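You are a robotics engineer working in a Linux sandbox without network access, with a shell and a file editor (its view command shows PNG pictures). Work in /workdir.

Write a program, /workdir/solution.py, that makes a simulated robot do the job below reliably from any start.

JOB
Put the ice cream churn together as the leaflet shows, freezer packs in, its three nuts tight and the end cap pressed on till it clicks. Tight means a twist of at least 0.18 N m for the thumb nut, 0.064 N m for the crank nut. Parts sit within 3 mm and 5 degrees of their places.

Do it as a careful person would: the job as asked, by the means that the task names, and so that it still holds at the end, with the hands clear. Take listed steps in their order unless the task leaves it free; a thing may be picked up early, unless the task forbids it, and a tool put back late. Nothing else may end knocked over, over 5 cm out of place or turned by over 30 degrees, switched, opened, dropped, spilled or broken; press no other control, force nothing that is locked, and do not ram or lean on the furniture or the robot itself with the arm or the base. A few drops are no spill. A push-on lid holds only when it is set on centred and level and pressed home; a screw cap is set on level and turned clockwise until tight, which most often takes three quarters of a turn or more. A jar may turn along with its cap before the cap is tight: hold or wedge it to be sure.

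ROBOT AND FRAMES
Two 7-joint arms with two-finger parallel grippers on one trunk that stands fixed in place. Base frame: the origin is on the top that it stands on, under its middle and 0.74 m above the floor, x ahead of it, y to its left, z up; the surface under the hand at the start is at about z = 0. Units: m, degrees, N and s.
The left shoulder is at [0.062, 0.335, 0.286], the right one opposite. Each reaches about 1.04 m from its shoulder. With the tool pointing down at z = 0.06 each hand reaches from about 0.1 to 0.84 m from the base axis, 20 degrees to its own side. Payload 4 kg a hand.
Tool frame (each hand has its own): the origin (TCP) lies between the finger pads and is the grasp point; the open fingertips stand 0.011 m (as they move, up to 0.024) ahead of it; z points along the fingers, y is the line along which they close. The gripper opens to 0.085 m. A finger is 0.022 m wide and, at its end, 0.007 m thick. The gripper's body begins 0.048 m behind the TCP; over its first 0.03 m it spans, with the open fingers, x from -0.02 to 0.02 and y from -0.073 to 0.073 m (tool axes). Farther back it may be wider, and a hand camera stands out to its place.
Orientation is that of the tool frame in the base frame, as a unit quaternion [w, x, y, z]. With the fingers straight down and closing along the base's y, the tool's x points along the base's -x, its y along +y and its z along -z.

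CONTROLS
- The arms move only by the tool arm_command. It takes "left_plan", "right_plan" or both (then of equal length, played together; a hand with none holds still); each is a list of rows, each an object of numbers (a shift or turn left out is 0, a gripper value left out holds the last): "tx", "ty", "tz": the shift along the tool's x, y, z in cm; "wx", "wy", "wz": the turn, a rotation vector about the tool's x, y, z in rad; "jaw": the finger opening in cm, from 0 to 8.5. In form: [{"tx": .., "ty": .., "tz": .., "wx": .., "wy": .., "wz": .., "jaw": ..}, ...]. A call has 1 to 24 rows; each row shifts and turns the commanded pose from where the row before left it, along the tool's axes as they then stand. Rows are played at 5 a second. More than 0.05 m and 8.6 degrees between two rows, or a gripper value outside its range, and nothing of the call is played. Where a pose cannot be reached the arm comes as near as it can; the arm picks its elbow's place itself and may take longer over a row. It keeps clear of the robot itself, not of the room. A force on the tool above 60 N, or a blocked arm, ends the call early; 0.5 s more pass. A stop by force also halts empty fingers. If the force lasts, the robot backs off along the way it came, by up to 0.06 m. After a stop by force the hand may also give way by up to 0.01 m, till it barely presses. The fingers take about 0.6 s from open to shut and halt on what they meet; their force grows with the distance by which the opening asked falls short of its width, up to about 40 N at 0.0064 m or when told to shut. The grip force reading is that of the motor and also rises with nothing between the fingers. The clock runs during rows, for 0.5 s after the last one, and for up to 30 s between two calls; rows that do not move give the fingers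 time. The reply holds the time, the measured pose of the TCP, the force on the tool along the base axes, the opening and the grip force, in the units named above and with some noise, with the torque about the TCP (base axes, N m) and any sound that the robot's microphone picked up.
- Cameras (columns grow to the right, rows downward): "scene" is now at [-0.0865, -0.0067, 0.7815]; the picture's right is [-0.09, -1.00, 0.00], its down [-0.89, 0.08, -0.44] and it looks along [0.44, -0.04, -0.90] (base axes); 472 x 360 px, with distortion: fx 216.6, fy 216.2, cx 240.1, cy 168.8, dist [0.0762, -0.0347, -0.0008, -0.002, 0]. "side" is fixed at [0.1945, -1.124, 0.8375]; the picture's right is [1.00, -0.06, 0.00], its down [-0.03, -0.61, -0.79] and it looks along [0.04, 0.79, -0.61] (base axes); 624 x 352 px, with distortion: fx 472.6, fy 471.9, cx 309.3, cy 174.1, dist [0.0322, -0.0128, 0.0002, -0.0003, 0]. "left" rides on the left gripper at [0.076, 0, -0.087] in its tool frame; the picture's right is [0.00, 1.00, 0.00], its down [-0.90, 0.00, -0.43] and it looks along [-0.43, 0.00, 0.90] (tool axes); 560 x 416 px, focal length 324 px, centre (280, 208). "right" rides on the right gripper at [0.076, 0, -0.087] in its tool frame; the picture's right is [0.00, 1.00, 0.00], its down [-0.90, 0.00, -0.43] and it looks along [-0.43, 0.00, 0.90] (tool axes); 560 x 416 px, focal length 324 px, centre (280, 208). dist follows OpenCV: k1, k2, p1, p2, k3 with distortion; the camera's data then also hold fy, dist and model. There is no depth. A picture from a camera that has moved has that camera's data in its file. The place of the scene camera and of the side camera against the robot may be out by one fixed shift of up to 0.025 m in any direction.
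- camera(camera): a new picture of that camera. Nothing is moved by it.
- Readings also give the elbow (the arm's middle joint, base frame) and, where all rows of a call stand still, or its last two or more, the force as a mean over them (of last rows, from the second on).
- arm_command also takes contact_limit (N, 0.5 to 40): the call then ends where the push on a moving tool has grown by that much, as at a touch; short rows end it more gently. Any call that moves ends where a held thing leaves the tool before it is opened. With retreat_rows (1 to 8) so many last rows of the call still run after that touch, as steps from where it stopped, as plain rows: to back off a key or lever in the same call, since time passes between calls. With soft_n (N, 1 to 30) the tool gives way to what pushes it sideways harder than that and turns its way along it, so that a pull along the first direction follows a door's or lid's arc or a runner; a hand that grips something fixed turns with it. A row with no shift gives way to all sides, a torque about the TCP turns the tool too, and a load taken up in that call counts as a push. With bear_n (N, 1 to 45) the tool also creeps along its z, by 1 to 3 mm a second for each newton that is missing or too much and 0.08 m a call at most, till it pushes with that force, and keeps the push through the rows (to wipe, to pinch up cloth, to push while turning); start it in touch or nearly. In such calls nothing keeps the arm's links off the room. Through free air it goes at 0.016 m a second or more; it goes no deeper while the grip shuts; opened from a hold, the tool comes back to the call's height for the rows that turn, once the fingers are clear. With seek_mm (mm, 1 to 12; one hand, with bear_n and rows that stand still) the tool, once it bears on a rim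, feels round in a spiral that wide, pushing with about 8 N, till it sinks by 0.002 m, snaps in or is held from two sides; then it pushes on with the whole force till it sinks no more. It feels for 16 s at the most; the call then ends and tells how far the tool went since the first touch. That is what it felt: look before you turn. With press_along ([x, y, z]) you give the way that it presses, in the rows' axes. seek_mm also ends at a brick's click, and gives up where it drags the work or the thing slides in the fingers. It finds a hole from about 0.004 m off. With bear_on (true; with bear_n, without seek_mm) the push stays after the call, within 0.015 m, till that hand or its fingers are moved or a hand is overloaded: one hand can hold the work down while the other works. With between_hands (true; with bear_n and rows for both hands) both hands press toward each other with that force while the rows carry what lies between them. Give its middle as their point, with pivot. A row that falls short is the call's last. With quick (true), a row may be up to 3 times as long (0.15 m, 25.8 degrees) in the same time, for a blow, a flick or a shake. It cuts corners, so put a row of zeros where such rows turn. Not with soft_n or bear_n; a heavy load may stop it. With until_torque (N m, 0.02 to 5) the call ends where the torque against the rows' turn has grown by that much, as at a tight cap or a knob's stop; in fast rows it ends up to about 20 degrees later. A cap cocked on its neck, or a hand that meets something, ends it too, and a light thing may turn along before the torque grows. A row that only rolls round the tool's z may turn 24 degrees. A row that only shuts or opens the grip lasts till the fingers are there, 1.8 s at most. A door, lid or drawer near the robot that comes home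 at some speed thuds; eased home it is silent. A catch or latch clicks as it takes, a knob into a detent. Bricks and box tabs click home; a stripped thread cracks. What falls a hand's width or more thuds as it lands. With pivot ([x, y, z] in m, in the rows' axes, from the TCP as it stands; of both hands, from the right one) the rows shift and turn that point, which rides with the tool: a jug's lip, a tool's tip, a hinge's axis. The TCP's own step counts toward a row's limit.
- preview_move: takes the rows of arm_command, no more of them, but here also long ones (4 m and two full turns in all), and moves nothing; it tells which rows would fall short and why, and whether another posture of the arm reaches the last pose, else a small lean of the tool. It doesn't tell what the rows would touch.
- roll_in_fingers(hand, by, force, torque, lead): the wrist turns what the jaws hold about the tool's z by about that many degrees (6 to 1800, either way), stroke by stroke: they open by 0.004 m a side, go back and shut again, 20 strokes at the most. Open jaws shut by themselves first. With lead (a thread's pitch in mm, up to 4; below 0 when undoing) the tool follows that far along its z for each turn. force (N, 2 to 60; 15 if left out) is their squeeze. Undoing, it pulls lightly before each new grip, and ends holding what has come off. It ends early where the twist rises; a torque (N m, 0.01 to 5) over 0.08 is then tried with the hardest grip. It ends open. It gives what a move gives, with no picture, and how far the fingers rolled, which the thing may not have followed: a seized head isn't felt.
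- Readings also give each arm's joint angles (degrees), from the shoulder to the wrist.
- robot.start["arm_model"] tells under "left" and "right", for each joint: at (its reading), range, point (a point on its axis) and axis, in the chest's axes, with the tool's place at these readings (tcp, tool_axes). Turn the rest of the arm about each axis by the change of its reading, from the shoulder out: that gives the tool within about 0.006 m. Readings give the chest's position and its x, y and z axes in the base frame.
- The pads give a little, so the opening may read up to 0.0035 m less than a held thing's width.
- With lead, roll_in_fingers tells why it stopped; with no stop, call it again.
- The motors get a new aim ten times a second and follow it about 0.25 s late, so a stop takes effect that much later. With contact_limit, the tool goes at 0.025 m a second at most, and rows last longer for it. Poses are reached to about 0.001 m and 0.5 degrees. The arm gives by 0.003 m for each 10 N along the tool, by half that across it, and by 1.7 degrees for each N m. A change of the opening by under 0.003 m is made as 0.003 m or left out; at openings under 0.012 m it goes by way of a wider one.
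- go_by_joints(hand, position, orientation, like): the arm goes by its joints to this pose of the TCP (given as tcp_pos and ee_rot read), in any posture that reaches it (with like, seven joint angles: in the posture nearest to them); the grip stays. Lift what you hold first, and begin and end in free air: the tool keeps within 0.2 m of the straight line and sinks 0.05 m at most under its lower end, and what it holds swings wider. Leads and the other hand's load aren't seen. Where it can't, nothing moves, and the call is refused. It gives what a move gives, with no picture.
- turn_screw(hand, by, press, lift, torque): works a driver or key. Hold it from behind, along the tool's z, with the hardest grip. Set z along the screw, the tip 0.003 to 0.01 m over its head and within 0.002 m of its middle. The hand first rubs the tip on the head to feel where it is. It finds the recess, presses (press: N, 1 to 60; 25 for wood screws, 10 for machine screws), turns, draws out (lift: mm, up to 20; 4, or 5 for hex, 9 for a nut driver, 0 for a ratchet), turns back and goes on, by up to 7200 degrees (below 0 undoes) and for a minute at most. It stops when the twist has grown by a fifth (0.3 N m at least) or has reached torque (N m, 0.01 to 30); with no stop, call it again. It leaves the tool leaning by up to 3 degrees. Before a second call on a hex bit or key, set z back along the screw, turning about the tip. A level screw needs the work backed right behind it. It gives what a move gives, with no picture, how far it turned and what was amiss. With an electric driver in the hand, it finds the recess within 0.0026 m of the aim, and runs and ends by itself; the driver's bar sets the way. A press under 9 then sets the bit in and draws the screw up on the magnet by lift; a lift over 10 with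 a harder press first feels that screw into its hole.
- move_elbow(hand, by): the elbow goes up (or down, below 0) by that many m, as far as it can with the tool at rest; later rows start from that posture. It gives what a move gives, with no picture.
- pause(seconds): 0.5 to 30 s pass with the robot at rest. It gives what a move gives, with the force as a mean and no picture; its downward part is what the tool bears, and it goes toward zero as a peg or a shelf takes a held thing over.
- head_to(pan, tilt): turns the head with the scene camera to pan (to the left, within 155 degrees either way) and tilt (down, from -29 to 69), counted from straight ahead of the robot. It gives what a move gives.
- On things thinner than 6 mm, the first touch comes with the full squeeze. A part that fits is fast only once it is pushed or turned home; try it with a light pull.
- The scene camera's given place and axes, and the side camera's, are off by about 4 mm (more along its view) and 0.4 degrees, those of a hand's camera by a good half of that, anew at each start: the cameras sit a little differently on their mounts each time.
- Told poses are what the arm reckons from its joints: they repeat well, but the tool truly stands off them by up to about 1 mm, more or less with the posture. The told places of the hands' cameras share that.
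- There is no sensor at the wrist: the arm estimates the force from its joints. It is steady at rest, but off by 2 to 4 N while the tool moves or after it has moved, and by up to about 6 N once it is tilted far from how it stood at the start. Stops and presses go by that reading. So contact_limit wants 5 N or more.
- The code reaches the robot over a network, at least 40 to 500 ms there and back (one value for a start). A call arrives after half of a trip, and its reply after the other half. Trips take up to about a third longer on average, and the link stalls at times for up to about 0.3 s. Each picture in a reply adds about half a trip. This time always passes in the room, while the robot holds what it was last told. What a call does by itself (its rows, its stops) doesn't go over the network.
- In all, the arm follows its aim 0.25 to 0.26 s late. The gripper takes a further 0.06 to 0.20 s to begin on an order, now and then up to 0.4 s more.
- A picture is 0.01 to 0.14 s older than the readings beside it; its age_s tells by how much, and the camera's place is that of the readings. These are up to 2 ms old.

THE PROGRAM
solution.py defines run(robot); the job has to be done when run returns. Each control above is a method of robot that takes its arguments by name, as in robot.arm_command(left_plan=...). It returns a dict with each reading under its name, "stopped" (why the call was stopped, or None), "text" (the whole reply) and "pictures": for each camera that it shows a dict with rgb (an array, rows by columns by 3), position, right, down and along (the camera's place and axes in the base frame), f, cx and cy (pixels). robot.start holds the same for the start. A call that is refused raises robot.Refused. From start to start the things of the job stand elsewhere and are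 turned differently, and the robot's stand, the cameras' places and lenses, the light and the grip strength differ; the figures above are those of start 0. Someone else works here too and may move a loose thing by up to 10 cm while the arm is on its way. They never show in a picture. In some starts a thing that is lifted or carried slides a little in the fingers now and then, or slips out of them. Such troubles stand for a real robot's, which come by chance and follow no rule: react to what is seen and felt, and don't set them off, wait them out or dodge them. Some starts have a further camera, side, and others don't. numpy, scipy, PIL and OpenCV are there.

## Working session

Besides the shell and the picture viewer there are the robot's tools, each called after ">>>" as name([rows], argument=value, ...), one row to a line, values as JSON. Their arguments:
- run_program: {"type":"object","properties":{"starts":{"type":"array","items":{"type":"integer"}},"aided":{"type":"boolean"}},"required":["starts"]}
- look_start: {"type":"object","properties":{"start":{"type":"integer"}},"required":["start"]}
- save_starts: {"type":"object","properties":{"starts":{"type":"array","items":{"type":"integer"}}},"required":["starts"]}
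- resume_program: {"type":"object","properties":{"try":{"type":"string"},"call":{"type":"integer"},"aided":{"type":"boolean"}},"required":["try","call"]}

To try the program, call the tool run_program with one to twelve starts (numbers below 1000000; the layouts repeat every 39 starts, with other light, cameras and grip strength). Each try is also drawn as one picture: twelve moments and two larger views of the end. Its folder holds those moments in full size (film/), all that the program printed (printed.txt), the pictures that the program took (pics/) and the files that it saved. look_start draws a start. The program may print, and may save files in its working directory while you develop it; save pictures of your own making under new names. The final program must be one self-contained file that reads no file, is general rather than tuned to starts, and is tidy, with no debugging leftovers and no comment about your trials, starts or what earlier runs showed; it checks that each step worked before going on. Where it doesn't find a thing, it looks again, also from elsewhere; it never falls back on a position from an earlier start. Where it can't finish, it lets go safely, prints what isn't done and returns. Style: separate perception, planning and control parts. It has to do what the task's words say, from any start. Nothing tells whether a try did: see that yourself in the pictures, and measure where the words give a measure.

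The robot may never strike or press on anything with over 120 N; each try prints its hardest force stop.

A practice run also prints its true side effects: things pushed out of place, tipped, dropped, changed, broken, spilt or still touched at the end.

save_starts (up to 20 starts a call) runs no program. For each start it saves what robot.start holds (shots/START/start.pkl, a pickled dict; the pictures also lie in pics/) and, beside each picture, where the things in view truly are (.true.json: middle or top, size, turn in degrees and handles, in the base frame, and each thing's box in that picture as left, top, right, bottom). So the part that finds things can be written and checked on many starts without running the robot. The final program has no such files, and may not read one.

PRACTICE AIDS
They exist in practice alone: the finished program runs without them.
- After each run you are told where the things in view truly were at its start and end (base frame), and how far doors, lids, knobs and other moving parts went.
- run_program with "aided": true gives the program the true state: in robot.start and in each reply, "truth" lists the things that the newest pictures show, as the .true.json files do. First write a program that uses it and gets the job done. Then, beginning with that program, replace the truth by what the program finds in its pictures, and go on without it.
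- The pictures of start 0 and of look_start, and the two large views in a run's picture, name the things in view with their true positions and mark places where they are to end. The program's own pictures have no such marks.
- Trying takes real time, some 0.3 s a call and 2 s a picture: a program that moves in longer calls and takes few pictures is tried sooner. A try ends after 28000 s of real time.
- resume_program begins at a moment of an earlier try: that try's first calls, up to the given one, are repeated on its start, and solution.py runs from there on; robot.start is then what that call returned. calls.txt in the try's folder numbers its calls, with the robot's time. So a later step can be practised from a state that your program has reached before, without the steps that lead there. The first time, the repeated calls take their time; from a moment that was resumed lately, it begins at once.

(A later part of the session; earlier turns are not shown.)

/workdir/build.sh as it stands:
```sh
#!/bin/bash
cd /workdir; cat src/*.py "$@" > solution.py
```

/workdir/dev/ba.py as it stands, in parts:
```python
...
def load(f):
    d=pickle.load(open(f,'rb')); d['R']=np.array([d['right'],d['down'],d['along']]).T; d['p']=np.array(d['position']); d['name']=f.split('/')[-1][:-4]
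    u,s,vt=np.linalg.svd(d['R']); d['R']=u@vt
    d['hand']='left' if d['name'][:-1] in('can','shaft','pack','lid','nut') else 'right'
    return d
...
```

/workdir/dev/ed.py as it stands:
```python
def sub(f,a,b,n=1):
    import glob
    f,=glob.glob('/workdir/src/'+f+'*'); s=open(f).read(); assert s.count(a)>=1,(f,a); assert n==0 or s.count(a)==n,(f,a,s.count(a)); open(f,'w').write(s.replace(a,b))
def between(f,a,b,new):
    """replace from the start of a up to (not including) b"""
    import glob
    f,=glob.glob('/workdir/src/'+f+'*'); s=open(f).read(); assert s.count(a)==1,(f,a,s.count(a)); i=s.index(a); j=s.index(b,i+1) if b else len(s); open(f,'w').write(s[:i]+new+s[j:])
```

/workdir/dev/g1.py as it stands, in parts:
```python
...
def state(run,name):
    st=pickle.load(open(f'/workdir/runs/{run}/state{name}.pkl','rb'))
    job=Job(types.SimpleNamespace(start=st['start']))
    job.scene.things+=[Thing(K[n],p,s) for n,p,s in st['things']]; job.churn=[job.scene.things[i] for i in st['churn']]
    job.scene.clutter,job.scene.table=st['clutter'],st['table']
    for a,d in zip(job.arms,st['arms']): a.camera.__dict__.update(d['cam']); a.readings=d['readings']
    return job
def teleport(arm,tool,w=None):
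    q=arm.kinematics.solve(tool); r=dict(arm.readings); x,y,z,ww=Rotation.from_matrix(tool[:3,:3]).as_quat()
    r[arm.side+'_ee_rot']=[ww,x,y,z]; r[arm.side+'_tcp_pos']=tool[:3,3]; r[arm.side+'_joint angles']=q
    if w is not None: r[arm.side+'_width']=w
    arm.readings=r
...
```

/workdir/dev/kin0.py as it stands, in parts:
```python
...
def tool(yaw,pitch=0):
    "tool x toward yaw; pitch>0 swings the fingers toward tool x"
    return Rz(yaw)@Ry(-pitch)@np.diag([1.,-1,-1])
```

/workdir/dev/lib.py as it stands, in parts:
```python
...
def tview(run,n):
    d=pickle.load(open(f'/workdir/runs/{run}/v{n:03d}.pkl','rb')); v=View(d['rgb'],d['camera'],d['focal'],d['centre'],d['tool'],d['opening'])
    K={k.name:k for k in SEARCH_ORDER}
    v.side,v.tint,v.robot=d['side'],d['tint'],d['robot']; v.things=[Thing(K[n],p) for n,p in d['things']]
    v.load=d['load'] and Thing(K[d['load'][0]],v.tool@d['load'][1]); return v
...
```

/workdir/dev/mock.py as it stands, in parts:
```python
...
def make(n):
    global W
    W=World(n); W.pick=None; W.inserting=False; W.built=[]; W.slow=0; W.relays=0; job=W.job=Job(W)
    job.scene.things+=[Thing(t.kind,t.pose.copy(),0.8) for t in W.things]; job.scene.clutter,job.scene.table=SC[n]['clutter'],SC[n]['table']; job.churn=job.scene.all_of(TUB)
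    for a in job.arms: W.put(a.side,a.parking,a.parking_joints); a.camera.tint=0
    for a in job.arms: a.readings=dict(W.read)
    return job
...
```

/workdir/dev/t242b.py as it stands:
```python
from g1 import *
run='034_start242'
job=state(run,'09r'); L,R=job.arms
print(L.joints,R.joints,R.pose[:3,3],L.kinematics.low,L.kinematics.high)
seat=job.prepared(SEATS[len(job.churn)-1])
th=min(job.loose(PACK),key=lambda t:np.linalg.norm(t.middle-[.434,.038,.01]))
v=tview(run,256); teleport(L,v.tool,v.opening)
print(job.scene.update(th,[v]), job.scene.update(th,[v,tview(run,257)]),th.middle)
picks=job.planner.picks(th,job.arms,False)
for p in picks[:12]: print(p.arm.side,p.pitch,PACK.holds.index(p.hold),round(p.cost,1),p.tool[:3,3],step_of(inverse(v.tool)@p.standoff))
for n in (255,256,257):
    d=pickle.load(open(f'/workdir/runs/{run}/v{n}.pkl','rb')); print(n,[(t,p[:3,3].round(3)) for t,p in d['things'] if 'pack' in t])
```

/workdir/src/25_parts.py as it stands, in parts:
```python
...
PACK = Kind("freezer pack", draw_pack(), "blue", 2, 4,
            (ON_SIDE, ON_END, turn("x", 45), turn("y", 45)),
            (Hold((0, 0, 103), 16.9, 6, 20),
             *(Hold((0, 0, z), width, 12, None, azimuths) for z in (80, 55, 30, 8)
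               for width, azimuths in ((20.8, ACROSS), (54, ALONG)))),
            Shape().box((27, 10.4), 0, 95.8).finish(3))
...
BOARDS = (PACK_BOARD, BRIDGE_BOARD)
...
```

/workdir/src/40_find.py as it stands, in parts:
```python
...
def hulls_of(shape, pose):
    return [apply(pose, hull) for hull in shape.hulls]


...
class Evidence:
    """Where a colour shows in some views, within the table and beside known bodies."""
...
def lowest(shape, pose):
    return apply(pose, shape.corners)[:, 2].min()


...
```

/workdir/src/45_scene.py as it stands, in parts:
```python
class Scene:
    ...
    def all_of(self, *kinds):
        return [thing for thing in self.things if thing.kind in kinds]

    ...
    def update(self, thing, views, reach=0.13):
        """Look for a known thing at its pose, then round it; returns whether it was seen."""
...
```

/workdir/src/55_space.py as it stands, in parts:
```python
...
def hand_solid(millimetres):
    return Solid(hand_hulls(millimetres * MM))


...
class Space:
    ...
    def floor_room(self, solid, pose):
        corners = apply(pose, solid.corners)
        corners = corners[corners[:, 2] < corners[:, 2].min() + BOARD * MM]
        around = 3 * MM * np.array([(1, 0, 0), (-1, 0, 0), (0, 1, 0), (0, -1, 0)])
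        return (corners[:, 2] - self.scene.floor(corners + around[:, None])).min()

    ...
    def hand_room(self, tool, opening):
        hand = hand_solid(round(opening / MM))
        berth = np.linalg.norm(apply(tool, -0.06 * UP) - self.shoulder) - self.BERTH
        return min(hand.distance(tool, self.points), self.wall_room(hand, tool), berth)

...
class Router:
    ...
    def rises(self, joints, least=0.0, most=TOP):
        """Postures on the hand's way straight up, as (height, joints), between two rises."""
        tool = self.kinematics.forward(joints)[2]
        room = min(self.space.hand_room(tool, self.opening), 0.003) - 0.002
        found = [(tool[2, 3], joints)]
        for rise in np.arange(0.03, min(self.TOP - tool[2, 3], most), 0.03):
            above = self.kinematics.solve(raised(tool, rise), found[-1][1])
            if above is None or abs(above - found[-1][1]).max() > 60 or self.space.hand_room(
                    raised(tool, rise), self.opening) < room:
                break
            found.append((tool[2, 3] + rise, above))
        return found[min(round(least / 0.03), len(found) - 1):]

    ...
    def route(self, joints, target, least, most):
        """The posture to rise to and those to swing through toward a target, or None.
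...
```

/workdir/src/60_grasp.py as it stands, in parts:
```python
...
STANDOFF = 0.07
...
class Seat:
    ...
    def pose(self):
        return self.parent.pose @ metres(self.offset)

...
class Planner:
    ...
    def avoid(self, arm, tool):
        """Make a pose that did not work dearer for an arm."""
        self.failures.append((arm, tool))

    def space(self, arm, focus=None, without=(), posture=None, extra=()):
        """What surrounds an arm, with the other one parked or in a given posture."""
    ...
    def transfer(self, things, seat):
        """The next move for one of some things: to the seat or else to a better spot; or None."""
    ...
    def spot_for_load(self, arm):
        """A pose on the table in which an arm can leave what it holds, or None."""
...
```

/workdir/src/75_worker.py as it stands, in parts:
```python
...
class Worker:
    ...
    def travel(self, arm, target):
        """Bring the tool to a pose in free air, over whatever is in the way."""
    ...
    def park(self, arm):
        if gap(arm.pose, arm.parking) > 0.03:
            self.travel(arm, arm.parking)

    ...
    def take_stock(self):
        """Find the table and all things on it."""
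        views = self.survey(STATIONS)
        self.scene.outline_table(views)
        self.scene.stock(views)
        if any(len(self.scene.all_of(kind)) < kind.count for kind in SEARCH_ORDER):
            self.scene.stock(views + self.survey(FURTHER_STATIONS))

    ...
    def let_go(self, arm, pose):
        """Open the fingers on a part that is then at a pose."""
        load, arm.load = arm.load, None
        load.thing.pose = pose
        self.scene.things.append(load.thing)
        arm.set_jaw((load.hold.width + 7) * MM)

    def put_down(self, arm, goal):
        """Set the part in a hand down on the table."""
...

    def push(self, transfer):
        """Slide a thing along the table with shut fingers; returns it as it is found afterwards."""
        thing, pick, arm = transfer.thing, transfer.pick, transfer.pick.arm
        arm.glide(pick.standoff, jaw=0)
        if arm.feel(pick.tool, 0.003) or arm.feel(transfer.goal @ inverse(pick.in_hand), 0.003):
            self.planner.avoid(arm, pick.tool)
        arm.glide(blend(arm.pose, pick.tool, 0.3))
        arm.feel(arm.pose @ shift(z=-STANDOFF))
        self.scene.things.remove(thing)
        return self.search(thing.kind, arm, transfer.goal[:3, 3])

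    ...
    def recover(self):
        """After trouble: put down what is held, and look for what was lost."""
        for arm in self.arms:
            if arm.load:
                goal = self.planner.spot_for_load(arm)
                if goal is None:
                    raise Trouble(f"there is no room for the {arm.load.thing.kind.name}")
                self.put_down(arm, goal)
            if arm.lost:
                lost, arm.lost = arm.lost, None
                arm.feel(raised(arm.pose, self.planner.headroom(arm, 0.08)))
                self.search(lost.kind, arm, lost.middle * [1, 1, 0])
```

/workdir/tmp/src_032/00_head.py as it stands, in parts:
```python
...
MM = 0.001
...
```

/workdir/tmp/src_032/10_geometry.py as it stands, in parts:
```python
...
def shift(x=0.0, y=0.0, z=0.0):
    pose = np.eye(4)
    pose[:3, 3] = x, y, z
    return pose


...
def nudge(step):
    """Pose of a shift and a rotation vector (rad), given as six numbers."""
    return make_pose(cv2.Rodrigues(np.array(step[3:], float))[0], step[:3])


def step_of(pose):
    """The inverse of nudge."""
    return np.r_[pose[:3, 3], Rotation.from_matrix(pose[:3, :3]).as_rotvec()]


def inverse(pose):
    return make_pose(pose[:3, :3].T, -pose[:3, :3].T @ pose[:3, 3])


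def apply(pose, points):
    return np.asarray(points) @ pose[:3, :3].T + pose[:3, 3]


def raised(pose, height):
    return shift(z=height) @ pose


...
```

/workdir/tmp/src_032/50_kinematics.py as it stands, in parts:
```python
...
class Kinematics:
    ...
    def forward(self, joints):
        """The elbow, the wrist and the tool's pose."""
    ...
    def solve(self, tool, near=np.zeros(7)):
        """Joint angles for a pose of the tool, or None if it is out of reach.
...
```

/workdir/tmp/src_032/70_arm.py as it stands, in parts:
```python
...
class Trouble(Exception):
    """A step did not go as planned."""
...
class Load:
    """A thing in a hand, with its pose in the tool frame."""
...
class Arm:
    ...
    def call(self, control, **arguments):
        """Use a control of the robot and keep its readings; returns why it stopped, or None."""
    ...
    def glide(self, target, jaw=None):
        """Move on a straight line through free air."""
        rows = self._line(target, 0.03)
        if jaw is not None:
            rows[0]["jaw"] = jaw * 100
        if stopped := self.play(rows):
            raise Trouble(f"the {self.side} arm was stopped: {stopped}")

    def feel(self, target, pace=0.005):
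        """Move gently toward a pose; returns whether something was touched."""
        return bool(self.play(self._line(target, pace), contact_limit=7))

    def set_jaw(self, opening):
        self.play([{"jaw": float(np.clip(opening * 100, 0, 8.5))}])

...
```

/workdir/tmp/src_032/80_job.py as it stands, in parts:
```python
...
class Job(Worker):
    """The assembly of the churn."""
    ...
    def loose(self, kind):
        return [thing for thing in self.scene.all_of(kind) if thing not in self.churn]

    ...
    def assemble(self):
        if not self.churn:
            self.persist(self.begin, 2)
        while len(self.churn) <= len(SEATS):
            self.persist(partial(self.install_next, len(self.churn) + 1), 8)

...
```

View /workdir/runs/034_start242/film/11_2235s.png

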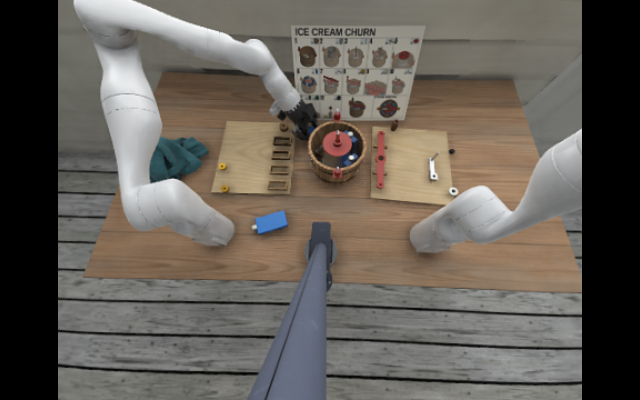

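```bash
cd /workdir/dev; export OMP_NUM_THREADS=1 OPENBLAS_NUM_THREADS=1; cat >> t242b.py <<'E'
from scipy.optimize import least_squares
tr=job.planner.transfer([th],seat); job.scene.things.remove(th)
rng=np.random.default_rng(1)
for p in (picks[0],picks[5]):
  for k in range(8):
    T=shift(.0008,.0006,.0004)@p.tool; Tm=shift(*rng.normal(0,.002,3))@T@nudge(np.r_[0,0,0,rng.normal(0,.01,3)])
    q0=L.kinematics.solve(Tm,np.array([0,0,0,0,130*(k%2),0,0])); q3=rng.normal(0,8)
    if q0 is None: continue
    f=lambda x:step_of(inverse(Tm)@L.kinematics.forward(np.r_[x[:2],q3,x[2:]])[2])
    x=least_squares(f,np.delete(q0,2)).x; q=np.r_[x[:2],q3,x[2:]]
    teleport(L,T,0.0541); L.readings['left_joint angles']=q; ih=inverse(L.pose)@p.part
    ih=shift(y=-apply(ih,np.array(p.hold.point)*MM)[1])@ih; L.load=Load(th,p.hold,ih)
    g=job.planner.spot_for_load(L)
    print(p.pitch,q,job.planner.route(L,raised(tr.goal,.04)@inverse(ih)) is not None,g[:3,3],job.planner.route(L,raised(g,.04)@inverse(ih)) is not None)
E
python t242b.py | tail -16
```

```text
-120 [ 15.8989  46.5307  -4.2956 106.6699 -48.2341  36.1925 -48.4276] True [0.5145 0.4823 0.0099] True
-120 [ 17.8829  46.85    -1.3033 105.6858 130.3406 -38.7706 131.8134] True [0.5311 0.3881 0.0099] True
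-120 [ 18.3758  46.9599   0.0651 106.3389 -52.3699  39.5273 -45.0475] True [0.5145 0.4823 0.0099] True
-120 [ 15.476   46.5219  -3.3775 107.8522 127.4194 -36.8014 136.152 ] True [0.5311 0.3881 0.0099] True
-120 [ 21.9836  46.41     5.1736 106.5145 -56.1418  41.9766 -41.213 ] True [0.5145 0.4823 0.0099] True
-120 [ 15.1573  47.6178  -5.4658 105.4673 133.4463 -36.6422 129.204 ] True [0.5311 0.3881 0.0099] True
-120 [ 22.1292  47.1233   4.75   105.7319 -55.0847  41.9385 -43.9043] True [0.5145 0.4823 0.0099] True
-120 [ 12.6754  47.8224  -8.5743 105.1305 136.8833 -36.0441 127.8354] True [0.5311 0.3881 0.0099] True
120 [ 13.3784  47.7191  -7.8575 105.3533 -44.0307  35.8025 128.1039] True [0.5022 0.4124 0.0099] True
120 [ 19.8618  47.0461   2.0351 106.509  125.8015 -40.3661 -44.4441] True [0.4956 0.4496 0.0099] True
120 [ 16.7438  47.2519  -2.7617 105.8674 -49.8773  37.704  133.3205] True [0.5022 0.4124 0.0099] True
120 [ 12.3604  47.1682  -9.5613 106.9434 135.8011 -33.8826 -52.6661] True [0.4956 0.4496 0.0099] True
120 [ 23.0099  47.4924   7.0099 105.6507 -56.9073  43.4495 138.6423] True [0.5022 0.4124 0.0099] True
120 [ 19.6693  46.4205   0.264  106.4228 128.7986 -37.9657 -47.1198] True [0.4956 0.4496 0.0099] True
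120 [ 25.3551  47.1482   9.7507 107.0318 -59.9802  43.8051 141.0979] True [0.5022 0.4124 0.0099] True
120 [ 19.7142  47.06     1.1541 106.7435 125.5401 -38.6273 -43.94  ] True [0.4956 0.4496 0.0099] True
```

```bash
cd /workdir/dev; export OMP_NUM_THREADS=1 OPENBLAS_NUM_THREADS=1; cat > t242c.py <<'E'
from g1 import *
run='034_start242'
job=state(run,'09r'); L,R=job.arms
th=min(job.loose(PACK),key=lambda t:np.linalg.norm(t.middle-[.434,.038,.01]))
v=tview(run,256); w=tview(run,257); teleport(L,v.tool,v.opening)
job.scene.update(th,[v]), job.scene.update(th,[v,w])
p=job.planner.picks(th,job.arms,False)[0]
open('x_elbow.py','w').write(f'''

A, B, C, D = map(np.array, {[x.tolist() for x in (v.tool,w.tool,p.standoff,p.tool)]})
def _assemble(self):
    self.take_stock(); L, R = self.arms; self.park(R)
    def tell(s): print(s, L.joints, L.pose[:3, 3] / MM, L.readings['left_elbow'], L.readings['stopped'])
    L.set_jaw(0.068); self.travel(L, A); tell('A')
    L.glide(B); tell('B'); L.glide(A); tell('A'); L.glide(C); tell('C')
    L.feel(D @ shift(z=-0.015)); tell('D-'); L.feel(D, 0.003); tell('D')
    print('route', self.planner.route(L, L.parking) is not None)
    L.call(L.robot.move_elbow, hand='left', by=0.3); tell('elbow'); print(L.readings['text'][-300:])
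    L.glide(raised(L.pose, 0.2)); tell('up')
    L.call(L.robot.move_elbow, hand='left', by=-0.15); tell('elbow down'); print(L.readings['text'][-300:])
    L.glide(raised(L.pose, 0.06)); tell('up')
    L.call(L.robot.move_elbow, hand='left', by=0.3); tell('elbow'); print(L.readings['text'][-300:])
Job.assemble = _assemble
''')
E
python t242c.py; cd ..; ./build.sh dev/trace.py dev/x_elbow.py
```

```text
(no output)
```

>>> run_program(starts=[242], aided=true)

```text
start 242: the program ran to its end; ended at 90 s after 29 calls; force stops 0; side effects: none; picture: runs/035_start242/film.png
truly, at the start (base frame, m): churn tub middle [0.322, -0.04, 0.084], turned 2.0 degrees; cream can middle [0.41, 0.308, 0.067], turned 29.0 degrees; dasher shaft middle [0.464, 0.16, 0.101], turned -90.0 degrees; paddle middle [0.229, -0.291, 0.022], turned -49.0 degrees; paddle middle [0.329, -0.298, 0.022], turned -49.0 degrees; paddle middle [0.444, -0.355, 0.022], turned -171.0 degrees; can lid middle [0.08, 0.191, 0.011], turned -91.0 degrees; freezer pack middle [0.222, 0.159, 0.063], turned -90.0 degrees; freezer pack middle [0.282, 0.159, 0.063], turned -90.0 degrees; freezer pack middle [0.342, 0.159, 0.063], turned -90.0 degrees; freezer pack middle [0.464, 0.212, 0.063], turned 16.0 degrees; bridge middle [0.336, -0.203, 0.022], turned -4.0 degrees; bushing middle [0.215, -0.438, 0.017], turned -178.0 degrees; crank middle [0.302, -0.383, 0.04], turned -4.0 degrees; crank grip middle [0.475, -0.262, 0.031], turned -154.0 degrees; thumb nut middle [0.202, 0.335, 0.015], turned -14.0 degrees
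truly, at the end (base frame, m): churn tub middle [0.322, -0.04, 0.084], turned 2.0 degrees; cream can middle [0.41, 0.308, 0.067], turned 29.0 degrees; dasher shaft middle [0.464, 0.16, 0.101], turned -90.0 degrees; paddle middle [0.229, -0.291, 0.022], turned -49.0 degrees; paddle middle [0.329, -0.298, 0.022], turned -49.0 degrees; paddle middle [0.444, -0.355, 0.022], turned -171.0 degrees; can lid middle [0.08, 0.191, 0.011], turned -91.0 degrees; freezer pack middle [0.222, 0.159, 0.063], turned -90.0 degrees; freezer pack middle [0.282, 0.159, 0.063], turned -90.0 degrees; freezer pack middle [0.342, 0.159, 0.063], turned -90.0 degrees; freezer pack middle [0.464, 0.212, 0.063], turned 16.0 degrees; bridge middle [0.336, -0.203, 0.022], turned -4.0 degrees; bushing middle [0.215, -0.438, 0.017], turned -178.0 degrees; crank middle [0.302, -0.383, 0.04], turned -4.0 degrees; crank grip middle [0.475, -0.262, 0.031], turned -154.0 degrees; thumb nut middle [0.202, 0.335, 0.015], turned -14.0 degrees
Stopped, because the left arm has no free way. Not fitted: can, shaft, paddle, paddle, paddle, lid, freezer pack, freezer pack, freezer pack, freezer pack, bridge, thumb nut, thumb nut, bushing, crank, crank grip, crank nut, end cap.
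1 troubles
```

```bash
cd /workdir/dev; export OMP_NUM_THREADS=1 OPENBLAS_NUM_THREADS=1; cat > t242d.py <<'E'
from mock import *
exec(open('x_elbow.py').read().split('def _assemble')[0])
for n in SC:
    job=make(n); L,R=job.arms; sp=job.planner.space(L)
    print(n,[round(sp.hand_room(T,0.068)*1000) for T in (A,B,C,D)],round(sp.floor_room(hand_solid(68),D)*1000),end='; ')
E
python t242d.py
```

```text
0 [-31, -1, -28, -37] 4; 1 [13, -7, 14, 9] 4; 2 [-30, -1, -27, -37] 4; 3 [29, -2, 29, 2] -4; 4 [-30, 0, -29, -36] 4; 5 [22, -7, 25, 19] 4; 6 [-15, 4, -15, -16] -4; 7 [5, -4, 7, 3] 4; 8 [-22, 6, -20, -30] 4; 9 [-30, 12, -27, -36] 4; 10 [-13, 2, -11, -13] -4; 11 [-7, -11, -9, -18] 4; 12 [8, -4, 11, 8] 4; 13 [-31, 1, -28, -38] 4; 14 [3, -6, 4, -23] 4; 15 [6, -6, 5, -9] 4; 16 [29, 14, 29, 2] -4; 17 [0, 1, 3, 17] 4; 18 [-8, 0, -7, -14] -4; 19 [28, -3, 29, 1] -4; 20 [-13, 6, -10, -25] 4; 21 [-31, 7, -28, -37] 4; 22 [-28, 5, -25, -35] 4; 23 [-31, 11, -28, -37] 4; 24 [22, -6, 23, 1] -4; 25 [-13, 6, -15, -16] -4; 26 [-10, -6, -7, -17] -4; 27 [30, 6, 30, 0] -4; 28 [-31, 11, -28, -38] 4; 29 [-20, 6, -19, -27] 4; 30 [-31, 3, -28, -37] 4; 31 [-30, 13, -28, -37] 4; 32 [6, -10, 6, -8] -4; 33 [10, -5, 12, 10] 4; 34 [-29, 3, -26, -36] 4; 35 [7, -2, 8, -6] -4; 36 [-31, 11, -28, -37] 4; 38 [-28, 9, -25, -34] 4; 
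```

```bash
cd /workdir; sed -i 's/^def _assemble(self):/A, B, C, D = [raised(x, 0.015) for x in (A, B, C, D)]\ndef _assemble(self):/' dev/x_elbow.py; ./build.sh dev/trace.py dev/x_elbow.py
```

```text
(no output)
```

>>> run_program(starts=[16], aided=true)

```text
start 16: the program ran to its end; ended at 118 s after 44 calls; force stops 0; side effects: none; picture: runs/036_start16/film.png
truly, at the start (base frame, m): churn tub middle [0.275, 0.255, 0.084], turned 12.0 degrees; cream can middle [0.434, 0.548, 0.067], turned 74.0 degrees; dasher shaft middle [0.462, 0.45, 0.101], turned -90.0 degrees; paddle middle [0.181, -0.026, 0.021], turned -83.0 degrees; paddle middle [0.34, -0.01, 0.022], turned -45.0 degrees; paddle middle [0.489, -0.024, 0.022], turned -140.0 degrees; freezer pack middle [0.22, 0.45, 0.063], turned -90.0 degrees; freezer pack middle [0.28, 0.45, 0.063], turned -90.0 degrees; freezer pack middle [0.34, 0.45, 0.063], turned -90.0 degrees; freezer pack middle [0.429, 0.657, 0.063], turned 89.0 degrees; bridge middle [0.34, 0.085, 0.022], turned 0.0 degrees; bushing middle [0.192, 0.102, 0.017], turned -19.0 degrees; crank middle [0.319, -0.097, 0.04], turned 0.0 degrees; crank grip middle [0.449, -0.112, 0.031], turned -61.0 degrees; thumb nut middle [0.18, 0.642, 0.009], turned 145.0 degrees; thumb nut middle [0.285, 0.65, 0.015], turned -90.0 degrees
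truly, at the end (base frame, m): churn tub middle [0.275, 0.255, 0.084], turned 12.0 degrees; cream can middle [0.434, 0.548, 0.067], turned 74.0 degrees; dasher shaft middle [0.462, 0.45, 0.101], turned -90.0 degrees; paddle middle [0.181, -0.026, 0.021], turned -83.0 degrees; paddle middle [0.34, -0.01, 0.022], turned -45.0 degrees; paddle middle [0.489, -0.024, 0.022], turned -140.0 degrees; can lid middle [0.097, 0.472, 0.011], turned 15.0 degrees; freezer pack middle [0.22, 0.45, 0.063], turned -90.0 degrees; freezer pack middle [0.28, 0.45, 0.063], turned -90.0 degrees; freezer pack middle [0.34, 0.45, 0.063], turned -90.0 degrees; freezer pack middle [0.429, 0.657, 0.063], turned 89.0 degrees; bridge middle [0.34, 0.085, 0.022], turned 0.0 degrees; bushing middle [0.192, 0.102, 0.017], turned -19.0 degrees; crank middle [0.319, -0.097, 0.04], turned 0.0 degrees; crank grip middle [0.449, -0.112, 0.031], turned -61.0 degrees; thumb nut middle [0.18, 0.642, 0.009], turned 145.0 degrees
A [ 12.7  37.6  -1.1 105.3 -41.1  47.5 -54.1] [447.4  78.5  99.7] [0.3121, 0.2789, 0.619] None
B [  -3.9   27.9  -22.8  137.9 -116.1   20.9   20.7] [400.9  90.  121.3] [0.2539, 0.349, 0.6587] None
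A [ 11.8  37.7  -2.3 105.5 -40.6  47.  -54.2] [445.9  78.8  99.3] [0.3131, 0.2829, 0.6191] None
C [ 12.5  37.8  -1.8 104.6 -39.9  47.7 -55.4] [448.5  77.8 100.3] [0.3131, 0.28, 0.6179] None
D- [ 14.   43.7  -4.5 105.8 -43.9  40.5 -52.4] [439.8  51.2  52.1] [0.3431, 0.265, 0.5901] None
D [ 14.3  45.3  -5.3 106.  -45.1  38.4 -51.5] [437.4  44.9  39.5] [0.351, 0.261, 0.5822] None
route True
elbow [ 14.3  45.2  -5.3 106.1 -45.1  38.4 -51.4] [437.4  45.1  40. ] [0.3502, 0.262, 0.583] None
ue: [-0.2, -0.1, -0.06]
right_width: 0.0851
right_finger_force: 0.0
right_joint angles: [-58.3, 8.3, 3.7, 84.0, -0.3, 87.7, 0.0]
right_elbow: [0.0869, -0.3848, 0.7021]
chest position: [-0.0, -0.0001, 0.2858]
chest axes: [[1.0, 0.0, 0.0], [0.0, 1.0, 0.0], [0.0, 0.0, 1.0]]
head pan, tilt: [27.0, 59.6]
up [ 18.6  24.9   1.1  95.4 -33.9  64.7 -73. ] [437.8  45.3 240.4] [0.2301, 0.2778, 0.6669] None
elbow down [ 64.1  55.8  93.9  97.  -74.6 112.6 -41.5] [437.8  45.5 239.5] [0.224, 0.019, 0.5172] None
e: [-0.19, -0.1, -0.05]
right_width: 0.0851
right_finger_force: 0.0
right_joint angles: [-58.3, 8.2, 3.7, 84.0, -0.3, 87.7, 0.0]
right_elbow: [0.0869, -0.3848, 0.7021]
chest position: [-0.0, -0.0001, 0.2858]
chest axes: [[1.0, 0.0, 0.0], [0.0, 1.0, 0.0], [0.0, 0.0, 1.0]]
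head pan, tilt: [27.0, 59.6]
up [ 64.1  42.3  85.2  90.4 -65.1 106.  -51.5] [437.6  45.7 300.7] [0.196, 0.0759, 0.5931] None
elbow [ 44.1  24.   38.7  89.8 -44.5  81.7 -67.7] [437.6  45.3 299.9] [0.19, 0.213, 0.669] None
e: [-0.18, -0.1, -0.06]
right_width: 0.0851
right_finger_force: 0.0
right_joint angles: [-58.3, 8.3, 3.7, 84.0, -0.3, 87.7, 0.0]
right_elbow: [0.0869, -0.3848, 0.7021]
chest position: [-0.0, -0.0001, 0.2858]
chest axes: [[1.0, 0.0, 0.0], [0.0, 1.0, 0.0], [0.0, 0.0, 1.0]]
head pan, tilt: [27.0, 59.6]
0 troubles
```

```bash
cd /workdir; for r in runs/02[0-9]_* runs/03[0-2]_*; do [ -f $r/log.txt ] && grep -h "slipped out" $r/log.txt | sed 's/.* the \(.*\) slipped.*/\1/'; done | sort | uniq -c; ls -d runs/02[0-9]_* runs/03[0-2]_* | wc -l; for r in runs/02[4-9]_* runs/03[0-2]_*; do [ -f $r/log.txt ] && awk -v r=$r '/^== step/{st=$3} /^  grip/{g++} /slipped out/{printf "%s step %s grip#%d %s %s %s\n", r, st, g, $5,$6,$7}' $r/log.txt; done | sed 's/runs.//' | column -c 200
```

```text
      1 bridge
      1 bushing
      1 can
      3 crank
      1 crank grip
      1 crank nut
     13 freezer pack
      4 lid
      1 paddle
     12 thumb nut
68bash: column: command not found
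```

```bash
cd /workdir/dev; export OMP_NUM_THREADS=1 OPENBLAS_NUM_THREADS=1; python - <<'E'
from ed import *
between('55','        found = [(tool[2, 3], joints)]\n','        return found[min(round','''        found, below = [(tool[2, 3], joints)], self.kinematics.solve(tool, joints)
        for rise in np.arange(0.03, min(self.TOP - tool[2, 3], most), 0.03):
            below = joints if below is None else below
            above = self.kinematics.solve(raised(tool, rise), below)
            if above is None or abs(above - below).max() > 60 or self.space.hand_room(
                    raised(tool, rise), self.opening) < room:
                break
            found.append((tool[2, 3] + rise, below := above))
''')
sub('75','''    def push(self, transfer):''','''    def put_below(self, arm):
        """Lower the part in a hand till it rests, leave it there and back out."""
        self.planner.avoid(arm, arm.pose)
        arm.feel(raised(arm.pose, -lowest(arm.load.thing.kind.shape, arm.part) - 3 * MM), 0.003)
        self.let_go(arm, arm.part)
        arm.feel(arm.pose @ shift(z=-STANDOFF))

    def push(self, transfer):''')
sub('75','''                if goal is None:
                    raise Trouble(f"there is no room for the {arm.load.thing.kind.name}")
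                self.put_down(arm, goal)
''','''                if goal is None or self.planner.route(arm, arm.parking) is None:
                    self.put_below(arm)
                else:
                    self.put_down(arm, goal)
''')
sub('80','len(self.churn) + 1), 8)','len(self.churn) + 1), 10)')
E
sed -n '/def rises/,/def across/p' ../src/55_space.py; cat restock.py
```

```text
    def rises(self, joints, least=0.0, most=TOP):
        """Postures on the hand's way straight up, as (height, joints), between two rises."""
        tool = self.kinematics.forward(joints)[2]
        room = min(self.space.hand_room(tool, self.opening), 0.003) - 0.002
        found, below = [(tool[2, 3], joints)], self.kinematics.solve(tool, joints)
        for rise in np.arange(0.03, min(self.TOP - tool[2, 3], most), 0.03):
            below = joints if below is None else below
            above = self.kinematics.solve(raised(tool, rise), below)
            if above is None or abs(above - below).max() > 60 or self.space.hand_room(
                    raised(tool, rise), self.opening) < room:
                break
            found.append((tool[2, 3] + rise, below := above))
        return found[min(round(least / 0.03), len(found) - 1):]

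    def across(self, starts, ends, room):
from g1 import *
for run in sys.argv[1:]:
    job=state(run,'01'); old=job.scene; views=[]
    for n in range(1,40):
        v=tview(run,n)
        if v.things: break
        v.tint=job.arms[v.side=='right'].camera.tint; views.append(v)
    t0=time.process_time(); sc=Scene(); sc.outline_table(views); sc.stock(views); out=[]
    for t in old.things:
        c=sc.all_of(t.kind)
        if not c: out.append(f'MISSING {t.kind.name}'); continue
        m=min(c,key=lambda o:np.linalg.norm(o.middle-t.middle)); d=np.linalg.norm(m.middle-t.middle)*1000; a=angle_between(m.pose[:3,2],t.pose[:3,2]); y=angle_between(m.pose[:3,0],t.pose[:3,0])*(t.kind.turns==1)
        if d>1.5 or a>3 or y>3 or abs(m.score-t.score)>0.06: out.append(f'{t.kind.name} d{d:.1f} a{a:.0f} y{y:.0f} {t.score:.2f}->{m.score:.2f}')
    extra=[(k.name,round(f.score,2),sc.in_rack(f)) for k in (THUMB_NUT,CRANK_NUT) if (f:=sc.find(k,views))]
    print(run,len(views),len(sc.things),out,extra,f'{time.process_time()-t0:.0f}s',flush=True)
```

```bash
cd /workdir/dev; export OMP_NUM_THREADS=1 OPENBLAS_NUM_THREADS=1; python - <<'E'
from ed import *
between('55','        tool = self.kinematics.forward(joints)[2]\n        room = min(self.space.hand_room','        return found[min(round','''        tool, solve = self.kinematics.forward(joints)[2], self.kinematics.solve
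        room = min(self.space.hand_room(tool, self.opening), 0.003) - 0.002
        below = next(posture for posture in (solve(tool, joints), solve(tool), joints)
                     if posture is not None)
        found = [(tool[2, 3], joints)]
        for rise in np.arange(0.03, min(self.TOP - tool[2, 3], most), 0.03):
            above = solve(raised(tool, rise), below)
            if above is None or abs(above - below).max() > 60 or self.space.hand_room(
                    raised(tool, rise), self.opening) < room:
                break
            found.append((tool[2, 3] + rise, above))
            below = above
''')
E
cd ..; ls -d runs/03[12]_* | sed 's/runs.//' > tmp/l.txt; cd dev; (python restock.py $(sed -n 1~2p ../tmp/l.txt) > ../tmp/ra.txt 2>&1 & python restock.py $(sed -n 2~2p ../tmp/l.txt) > ../tmp/rb.txt 2>&1; wait); cat ../tmp/ra.txt ../tmp/rb.txt | cut -c1-250
```

```text
031_start157 12 22 ['freezer pack d2.1 a0 y0 0.56->0.64', 'freezer pack d0.3 a0 y0 0.52->0.65', 'freezer pack d1.1 a0 y0 0.48->0.65'] [] 29s
031_start168 12 22 ['freezer pack d0.6 a0 y0 0.55->0.65'] [] 29s
031_start175 12 22 ['freezer pack d0.3 a0 y0 0.51->0.66'] [] 37s
031_start181 12 22 ['freezer pack d0.2 a0 y0 0.62->0.70'] [] 31s
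031_start185 12 22 ['freezer pack d0.4 a0 y0 0.56->0.69', 'freezer pack d0.4 a0 y0 0.53->0.67'] [] 28s
031_start191 12 22 ['freezer pack d0.5 a0 y0 0.56->0.67', 'freezer pack d0.0 a0 y0 0.53->0.66'] [] 30s
032_start197 12 22 ['freezer pack d0.7 a0 y0 0.53->0.66'] [] 29s
032_start199 12 22 ['freezer pack d0.2 a0 y0 0.55->0.70'] [] 29s
032_start203 12 22 ['freezer pack d0.4 a0 y0 0.55->0.71', 'freezer pack d0.5 a0 y0 0.55->0.63'] [] 32s
032_start215 12 22 ['freezer pack d0.3 a0 y0 0.55->0.66', 'freezer pack d0.5 a0 y0 0.54->0.66', 'bridge d10.4 a0 y0 0.79->0.67'] [] 29s
032_start221 12 22 ['freezer pack d0.6 a0 y0 0.50->0.68', 'bridge d0.6 a43 y0 0.74->0.61'] [] 29s
032_start231 12 22 ['pack board d0.2 a0 y0 0.72->0.78'] [] 30s
031_start163 12 22 ['freezer pack d0.4 a0 y0 0.63->0.70', 'freezer pack d0.3 a0 y0 0.57->0.68'] [] 30s
031_start172 12 22 ['freezer pack d0.2 a0 y0 0.65->0.72', 'freezer pack d0.0 a0 y0 0.54->0.70', 'freezer pack d0.4 a0 y0 0.52->0.69'] [] 32s
031_start177 12 22 ['freezer pack d0.1 a0 y0 0.63->0.75'] [] 31s
031_start183 12 22 ['pack board d0.1 a0 y0 0.66->0.72', 'freezer pack d0.2 a0 y0 0.75->0.60', 'freezer pack d0.2 a0 y0 0.68->0.75'] [] 31s
031_start186 12 22 ['freezer pack d0.3 a0 y0 0.52->0.68'] [] 29s
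031_start194 12 22 ['freezer pack d0.2 a0 y0 0.59->0.70', 'bridge d10.3 a0 y0 0.79->0.67'] [] 31s
032_start198 12 22 ['freezer pack d0.0 a0 y0 0.61->0.72', 'freezer pack d0.0 a0 y0 0.55->0.71', 'bridge d10.0 a0 y0 0.77->0.69'] [] 30s
032_start201 12 22 ['freezer pack d0.0 a0 y0 0.65->0.72'] [] 28s
032_start209 12 22 ['freezer pack d0.2 a0 y0 0.58->0.67'] [] 30s
032_start218 12 22 ['freezer pack d0.6 a0 y0 0.66->0.72', 'bridge d10.6 a0 y0 0.74->0.62'] [] 31s
032_start229 12 22 ['freezer pack d0.4 a0 y0 0.51->0.62', 'freezer pack d0.5 a0 y0 0.51->0.62'] [] 31s
032_start232 12 22 ['freezer pack d2.0 a0 y0 0.63->0.64', 'freezer pack d0.6 a0 y0 0.52->0.65'] [] 30s
```

```bash
cd /workdir/dev; export OMP_NUM_THREADS=1 OPENBLAS_NUM_THREADS=1; python - <<'E'
from ed import *
between('45','        """Evidence of a colour beside the known things','        return Evidence(colour, views, hulls','''        """Evidence of a colour beside the known things; a board hides only other boards.

        Colours that are unlike those of the racks or of the cloth are told there, too.
        """
        hulls = [hull for thing in self.things if thing.kind not in BOARDS
                 for hull in hulls_of(*thing.body)]
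        if colour not in ("yellow", "green", "blue"):
            hulls += [hull for board in self.all_of(*BOARDS)
                      for hull in hulls_of(*board.body)[colour != "plywood":]]
            hulls += self.clutter * (colour != "red")
''')
E
(python restock.py 032_start215 032_start221 031_start183 > ../tmp/ra.txt 2>&1 & python restock.py 031_start194 032_start198 032_start218 > ../tmp/rb.txt 2>&1; wait); cat ../tmp/ra.txt ../tmp/rb.txt | cut -c1-250; cat ../src/40_find.py
```

```text
032_start215 12 22 ['freezer pack d0.3 a0 y0 0.55->0.66', 'freezer pack d0.5 a0 y0 0.54->0.66'] [] 29s
032_start221 12 22 ['freezer pack d0.6 a0 y0 0.50->0.68'] [] 29s
031_start183 12 22 ['pack board d0.1 a0 y0 0.66->0.72', 'freezer pack d0.2 a0 y0 0.75->0.60', 'freezer pack d0.2 a0 y0 0.68->0.75'] [] 30s
031_start194 12 22 ['freezer pack d0.2 a0 y0 0.59->0.70'] [] 31s
032_start198 12 22 ['freezer pack d0.0 a0 y0 0.61->0.72', 'freezer pack d0.0 a0 y0 0.55->0.71'] [] 29s
032_start218 12 22 ['freezer pack d0.6 a0 y0 0.66->0.72'] [] 30s


# ======================================================================================
# Perception: finding things by colour, outline and edges
# ======================================================================================

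def ramp(values, start, end):
    return np.clip((values - start) / (end - start), 0, 1)


def neutral(a, b):
    return ramp(a + b, -0.14, -0.28) * ramp(a + b, -0.8, -0.65)


COLOURS = {
    "wood": lambda a, b, light, dip: ramp(np.hypot(a + 0.03, b), 0.2, 0.13),
    "print": lambda a, b, light, dip: ramp(np.hypot(a + 0.03, b), 0.13, 0.2),
    "plywood": lambda a, b, light, dip: ramp(a - b, -0.035, -0.07)
    * ramp(np.hypot(a, b), 0.2, 0.14),
    "grey": lambda a, b, light, dip: neutral(a, b),
    "pale": lambda a, b, light, dip: neutral(a, b) * ramp(light, -0.7, -0.3),
    "black": lambda a, b, light, dip: neutral(a - 0.08, b) * ramp(light, -0.2, -0.5)
    * ramp(dip, 0.15, 0.4),
    "brown": lambda a, b, light, dip: ramp(1.5 * a - 0.5 * b, 0.05, 0.11) * ramp(a - b, 0.3, 0.2)
    * ramp(dip, 0.0, 0.15),
    "red": lambda a, b, light, dip: ramp(a - b, 0.2, 0.4),
    "yellow": lambda a, b, light, dip: ramp(b - a, 0.22, 0.42) * ramp(a, -0.3, -0.2),
    "green": lambda a, b, light, dip: ramp(a, -0.25, -0.45) * ramp(b - 0.25 * a, -0.04, 0.06),
    "blue": lambda a, b, light, dip: ramp(a + b, -0.5, -0.75) * ramp(b - 0.25 * a, -0.16, -0.24),
    "teal": lambda a, b, light, dip: ramp(a, -0.35, -0.5)
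    * ramp(abs(b - 0.25 * a + 0.11), 0.11, 0.07),
}


def tones(rgb):
    """Red against green, green against blue and brightness, all as logarithms."""
    logs = np.log(cv2.GaussianBlur(rgb.astype(np.float32), (0, 0), 0.6) + 4)
    return cv2.transform(logs, np.float32([[1, -1, 0], [0, 1, -1], [1 / 3, 1 / 3, 1 / 3]]))


def table_tint(views):
    """The commonest warm tint in pictures of the table, which sets a camera's white balance."""
    tints = np.concatenate([tones(view.rgb)[::4, ::4, :2].reshape(-1, 2) for view in views])
    counts, a, b = np.histogram2d(*tints.T, bins=50, range=[(0.1, 0.45), (0.1, 0.45)])
    row, column = np.unravel_index(cv2.GaussianBlur(counts, (0, 0), 2).argmax(), counts.shape)
    return np.median(tints[np.linalg.norm(tints - [a[row], b[column]], axis=1) < 0.04], axis=0)


@lru_cache(maxsize=60)
def colour_map(view, colour):
    """How much each pixel of a view has a colour, from 0 to 1, measured against the table."""
    a, b, light = cv2.split(tones(view.rgb) - np.float32([*view.tint, 0]))
    wood = np.hypot(a + 0.04, b) < 0.1
    light -= np.median(light[wood] if wood.mean() > 0.02 else light)
    width = int(0.035 * view.focal / max(view.eye[2] - 0.02, 0.1)) | 1
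    dip = cv2.morphologyEx(light, cv2.MORPH_BLACKHAT, np.ones((width, width), np.uint8))
    return COLOURS[colour](a, b, light, dip).astype(np.float32)


def fill_hulls(size, outlines):
    mask = np.zeros(size, np.uint8)
    for outline in outlines:
        corners = (np.clip(outline, -30000, 30000) * 16).astype(np.int32)
        cv2.fillConvexPoly(mask, cv2.convexHull(corners), 1, shift=4)
    return mask


def piece_ahead(view, hull):
    """The piece of a convex point set that lies in front of a camera."""
    depth = view.local(hull)[:, 2] - 0.02
    front, back = np.nonzero(np.outer(depth > 0, depth <= 0))
    share = depth[front] / (depth[front] - depth[back])
    return np.r_[hull[depth > 0], hull[front] + share[:, None] * (hull[back] - hull[front])]


def silhouette(view, hulls, grow=0):
    """Mask of convex point sets in a view."""
    pieces = [piece_ahead(view, hull) for hull in hulls]
    mask = fill_hulls(view.rgb.shape[:2], [view.project(piece) for piece in pieces if len(piece)])
    return cv2.dilate(mask, np.ones((2 * grow + 1, 2 * grow + 1), np.uint8))


def hulls_of(shape, pose):
    return [apply(pose, hull) for hull in shape.hulls]


class Grid:
    """Square cells in a level plane about a middle point; columns run along x and rows along y."""

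    def __init__(self, middle, half, cell):
        counts = np.ceil(np.broadcast_to(half, 2) / cell).astype(int)
        self.cell, self.size = cell, tuple(2 * counts[::-1] + 1)
        self.corner = np.array(middle, float) - np.r_[counts * cell, 0]

    def point(self, row, column):
        return self.corner + np.array([column, row, 0]) * self.cell

    def peak(self, values):
        return self.point(*np.unravel_index(values.argmax(), values.shape))

    def _mapping(self, view):
        rays = view.camera[:3, :3].T @ np.c_[np.eye(3)[:, :2] * self.cell, self.corner - view.eye]
        return np.r_[rays[:2] * view.focal + np.outer(view.centre, rays[2]), rays[2:]]

    def sample(self, view, image):
        """An image of a view, laid onto the plane."""
        return cv2.warpPerspective(image, self._mapping(view), self.size[::-1],
                                   flags=cv2.INTER_LINEAR | cv2.WARP_INVERSE_MAP)

    def show(self, view, values):
        """Values of the cells as they appear in a view."""
        return cv2.warpPerspective(values, self._mapping(view), view.rgb.shape[1::-1])

    def shadow(self, hulls, eye):
        """The cells that convex point sets cover as seen from the eye."""
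        rays = [hull - eye for hull in hulls]
        cast = [eye + ray * (self.corner[2] - eye[2]) / np.minimum(ray[:, 2:], -0.02)
                for ray in rays]
        return fill_hulls(self.size, [(hull - self.corner)[:, :2] / self.cell for hull in cast])


class Evidence:
    """Where a colour shows in some views, within the table and beside known bodies."""

    def __init__(self, colour, views, hulls, grid, table):
        self.views = list(views)
        self.open = {view: (grid.show(view, table) > silhouette(view, hulls + view.robot, 2))
                     .astype(np.float32) for view in views}
        self.colour = {view: colour_map(view, colour) * self.open[view] for view in views}

    def share(self, grid):
        """For each cell, the share of the views that show the colour there."""
        seen = sum(grid.sample(view, self.open[view]) for view in self.views)
        return sum(grid.sample(view, self.colour[view]) for view in self.views) / (seen + 0.3)

    def best_views(self, points, count):
        """The nearest views among those that show most of the points."""
        def merit(view):
            pixels = view.project(points)
            column, row = pixels[view.frames(pixels)].astype(int).T
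            distance = np.linalg.norm(points.mean(0) - view.eye)
            return self.open[view][row, column].sum() / len(points) / distance
        merits = {view: merit(view) for view in self.views}
        ranked = sorted(self.views, key=merits.get, reverse=True)
        return [view for view in ranked[:count] if merits[view] > 0.15 * merits[ranked[0]]]

    def match(self, patch, pose, views):
        """How well a patch is filled with the colour, less how much spills round it."""
        totals = np.zeros((2, 2))
        for view in views:
            inside = silhouette(view, hulls_of(patch, pose))
            near, far = (cv2.dilate(inside, np.ones((n, n), np.uint8)) for n in (3, 9))
            for total, mask in zip(totals, (inside > 0, far > near)):
                seen = max(self.open[view][mask].sum(), 0.5 * mask.sum())
                total += self.colour[view][mask].sum(), seen
        filled, spilt = totals[:, 0] / (totals[:, 1] + 15)
        return filled - spilt


def colour_share(kind, pose, view):
    """The share of a kind's outline at a pose that has its colour in a view."""
    inside = silhouette(view, hulls_of(kind.patch, pose))
    return (colour_map(view, kind.colour) * inside).sum() / max(inside.sum(), 1)


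def wrong_end(kind, pose, views):
    """A penalty if a part with one closed end does not show its dark hole as its pose says."""
    disc = np.array([(x, y, 0) for x in range(-5, 6) for y in range(-5, 6) if x * x + y * y < 28])
    misfits = []
    for view in views if kind in (CAP, CRANK_NUT) else []:
        facing = unit(view.eye - pose[:3, 3]) @ pose[:3, 2]
        pixels = view.project(apply(pose, disc * MM + (facing > 0) * kind.shape.high[2] * UP))
        if abs(facing) > 0.35 and gap(view.camera, pose) < 0.35 and view.frames(pixels).all():
            light = cv2.remap(view.rgb, np.float32([pixels]), None, cv2.INTER_LINEAR).mean(2) + 4
            evenness = np.divide(*np.percentile(light, [10, 80]))
            misfits.append(ramp(evenness, 0.6, 0.4 if facing > 0 else 0.8))
    return 0.15 * sum(misfits) / max(len(misfits), 1)


def doubt(kind, pose, views):
    """What speaks against a pose; a collar neck up also shows all lines of an upright one."""
    neck_up = kind in (THUMB_NUT, BUSHING) and tilt_of(pose) > 120
    return (-0.02 if neck_up else 0.02 * tilt_of(pose) / 90) + wrong_end(kind, pose, views)


@dataclass(eq=False)
class Thing:
    kind: Kind
    pose: np.ndarray
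    score: float = 0.0

    @property
    def body(self):
        return self.kind.shape, self.pose

    @property
    def middle(self):
        return apply(self.pose, self.kind.shape.middle)


@lru_cache(maxsize=None)
def attitudes(kind):
    """The rotations in which a kind is looked for."""
    step = 15 if kind.shape.radius < 0.08 else 6
    found = []
    for rest in kind.rests:
        period = 360 if abs(rest[2, 2]) < 0.999 else 360 // kind.turns if kind.turns else 1
        found += [turn("z", yaw) @ rest for yaw in range(0, period, step if kind.turns else 20)]
    return found


def leaning_poses():
    """Poses in the tub of a shaft with its foot on the socket, in the can or beside the can."""
    for foot, height, rim, offsets in ((0, 25, 37, (0,)), (28, 16, 37, range(120, 241, 30)),
                                       (62, FLOOR, 79, range(-75, 76, 25))):
        for angle, offset in itertools.product(range(0, 360, 15), offsets):
            start = foot * heading_vector(angle + offset) + height * UP
            axis = rim * heading_vector(angle) + 128 * UP - start
            lean = turn("z", bearing(axis)) @ turn("y", angle_between(axis, UP))
            yield metres(shift(*start) @ lean)


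def lowest(shape, pose):
    return apply(pose, shape.corners)[:, 2].min()


def set_on(shape, pose, level):
    return raised(pose, level - lowest(shape, pose))


def centred(shape, attitude, point):
    """The pose of a shape in an attitude with its middle at a point."""
    return shift(*point - apply(attitude, shape.middle)) @ attitude


def guess_poses(kind, evidence, spot, level):
    """Poses near a spot, best first, in which the kind's outline covers the most of its colour."""
    patch = kind.patch
    slack = 0.01 + 0.8 * np.linalg.norm((patch.high - patch.low)[:2]) / 2
    cell = np.clip(patch.radius / 25, 0.8 * MM, 4 * MM)
    views = evidence.best_views(spot + 0.5 * np.r_[np.eye(3), -np.eye(3)] * slack, 3)
    if not views:
        return []
    stamp = Grid(spot, 1.2 * patch.radius, cell)
    window = Grid(spot, 1.2 * patch.radius + slack, cell)
    fields = [window.sample(view, evidence.colour[view] - 0.4 * evidence.open[view])
              for view in views]
    guesses = []
    for attitude in attitudes(kind):
        pose = set_on(kind.shape, centred(patch, attitude, spot), level)
        hulls = hulls_of(patch, pose)
        votes = sum(cv2.matchTemplate(values, stamp.shadow(hulls, view.eye).astype(np.float32),
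                                      cv2.TM_CCORR) for view, values in zip(views, fields))
        offset = window.peak(votes) - stamp.corner
        guesses.append((votes.max(), shift(*offset) @ pose))
    return [pose for _, pose in sorted(guesses, key=lambda guess: -guess[0])]
```

```bash
cd /workdir; export OMP_NUM_THREADS=1 OPENBLAS_NUM_THREADS=1; ls -d runs/02[789]_* runs/030_* | while read r; do [ -f $r/state01.pkl ] && echo $r; done | sed 's/runs.//' > tmp/l.txt; wc -l tmp/l.txt; cd dev; (python restock.py $(sed -n 1~2p ../tmp/l.txt) > ../tmp/ra.txt 2>&1 & python restock.py $(sed -n 2~2p ../tmp/l.txt) > ../tmp/rb.txt 2>&1; wait); cat ../tmp/ra.txt ../tmp/rb.txt | sed -E "s/'freezer pack d[01]\.[0-9] a0 y0 [0-9.]+->0\.[678][0-9]',? ?//g" | cut -c1-200
```

```text
24 tmp/l.txt
027_start117 12 22 [] [] 29s
027_start122 12 22 ['bridge d3.8 a0 y0 0.74->0.74', 'shaft d3.4 a1 y0 0.76->0.78'] [] 28s
027_start128 12 22 ['freezer pack d2.0 a0 y0 0.82->0.83', 'bridge d10.1 a0 y0 0.77->0.68'] [] 32s
027_start143 12 22 [] [] 30s
027_start147 12 22 [] [] 30s
027_start149 12 22 ['bridge d2.4 a0 y0 0.79->0.78'] [] 30s
030_start117 12 22 [] [] 29s
030_start124 12 22 [] [] 30s
030_start127 12 22 ['pack board d0.2 a0 y0 0.69->0.76', ] [] 30s
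030_start132 12 22 [] [] 30s
030_start136 12 22 [] [] 29s
030_start141 12 22 [] [] 31s
027_start121 12 22 ['bridge d10.4 a0 y0 0.77->0.64'] [] 29s
027_start127 12 22 ['pack board d0.3 a0 y0 0.69->0.76', ] [] 29s
027_start134 12 22 ['bridge d10.0 a0 y0 0.78->0.66'] [] 31s
027_start145 12 22 [] [] 30s
027_start148 12 22 ['pack board d0.1 a0 y0 0.67->0.73', ] [] 30s
027_start155 12 22 ['bridge d10.4 a0 y0 0.77->0.65'] [] 32s
030_start122 12 22 [] [] 29s
030_start126 12 22 [] [] 29s
030_start130 12 22 [] [] 29s
030_start135 12 22 [] [] 28s
030_start139 12 22 [] [] 29s
030_start150 12 22 [] [] 29s
```

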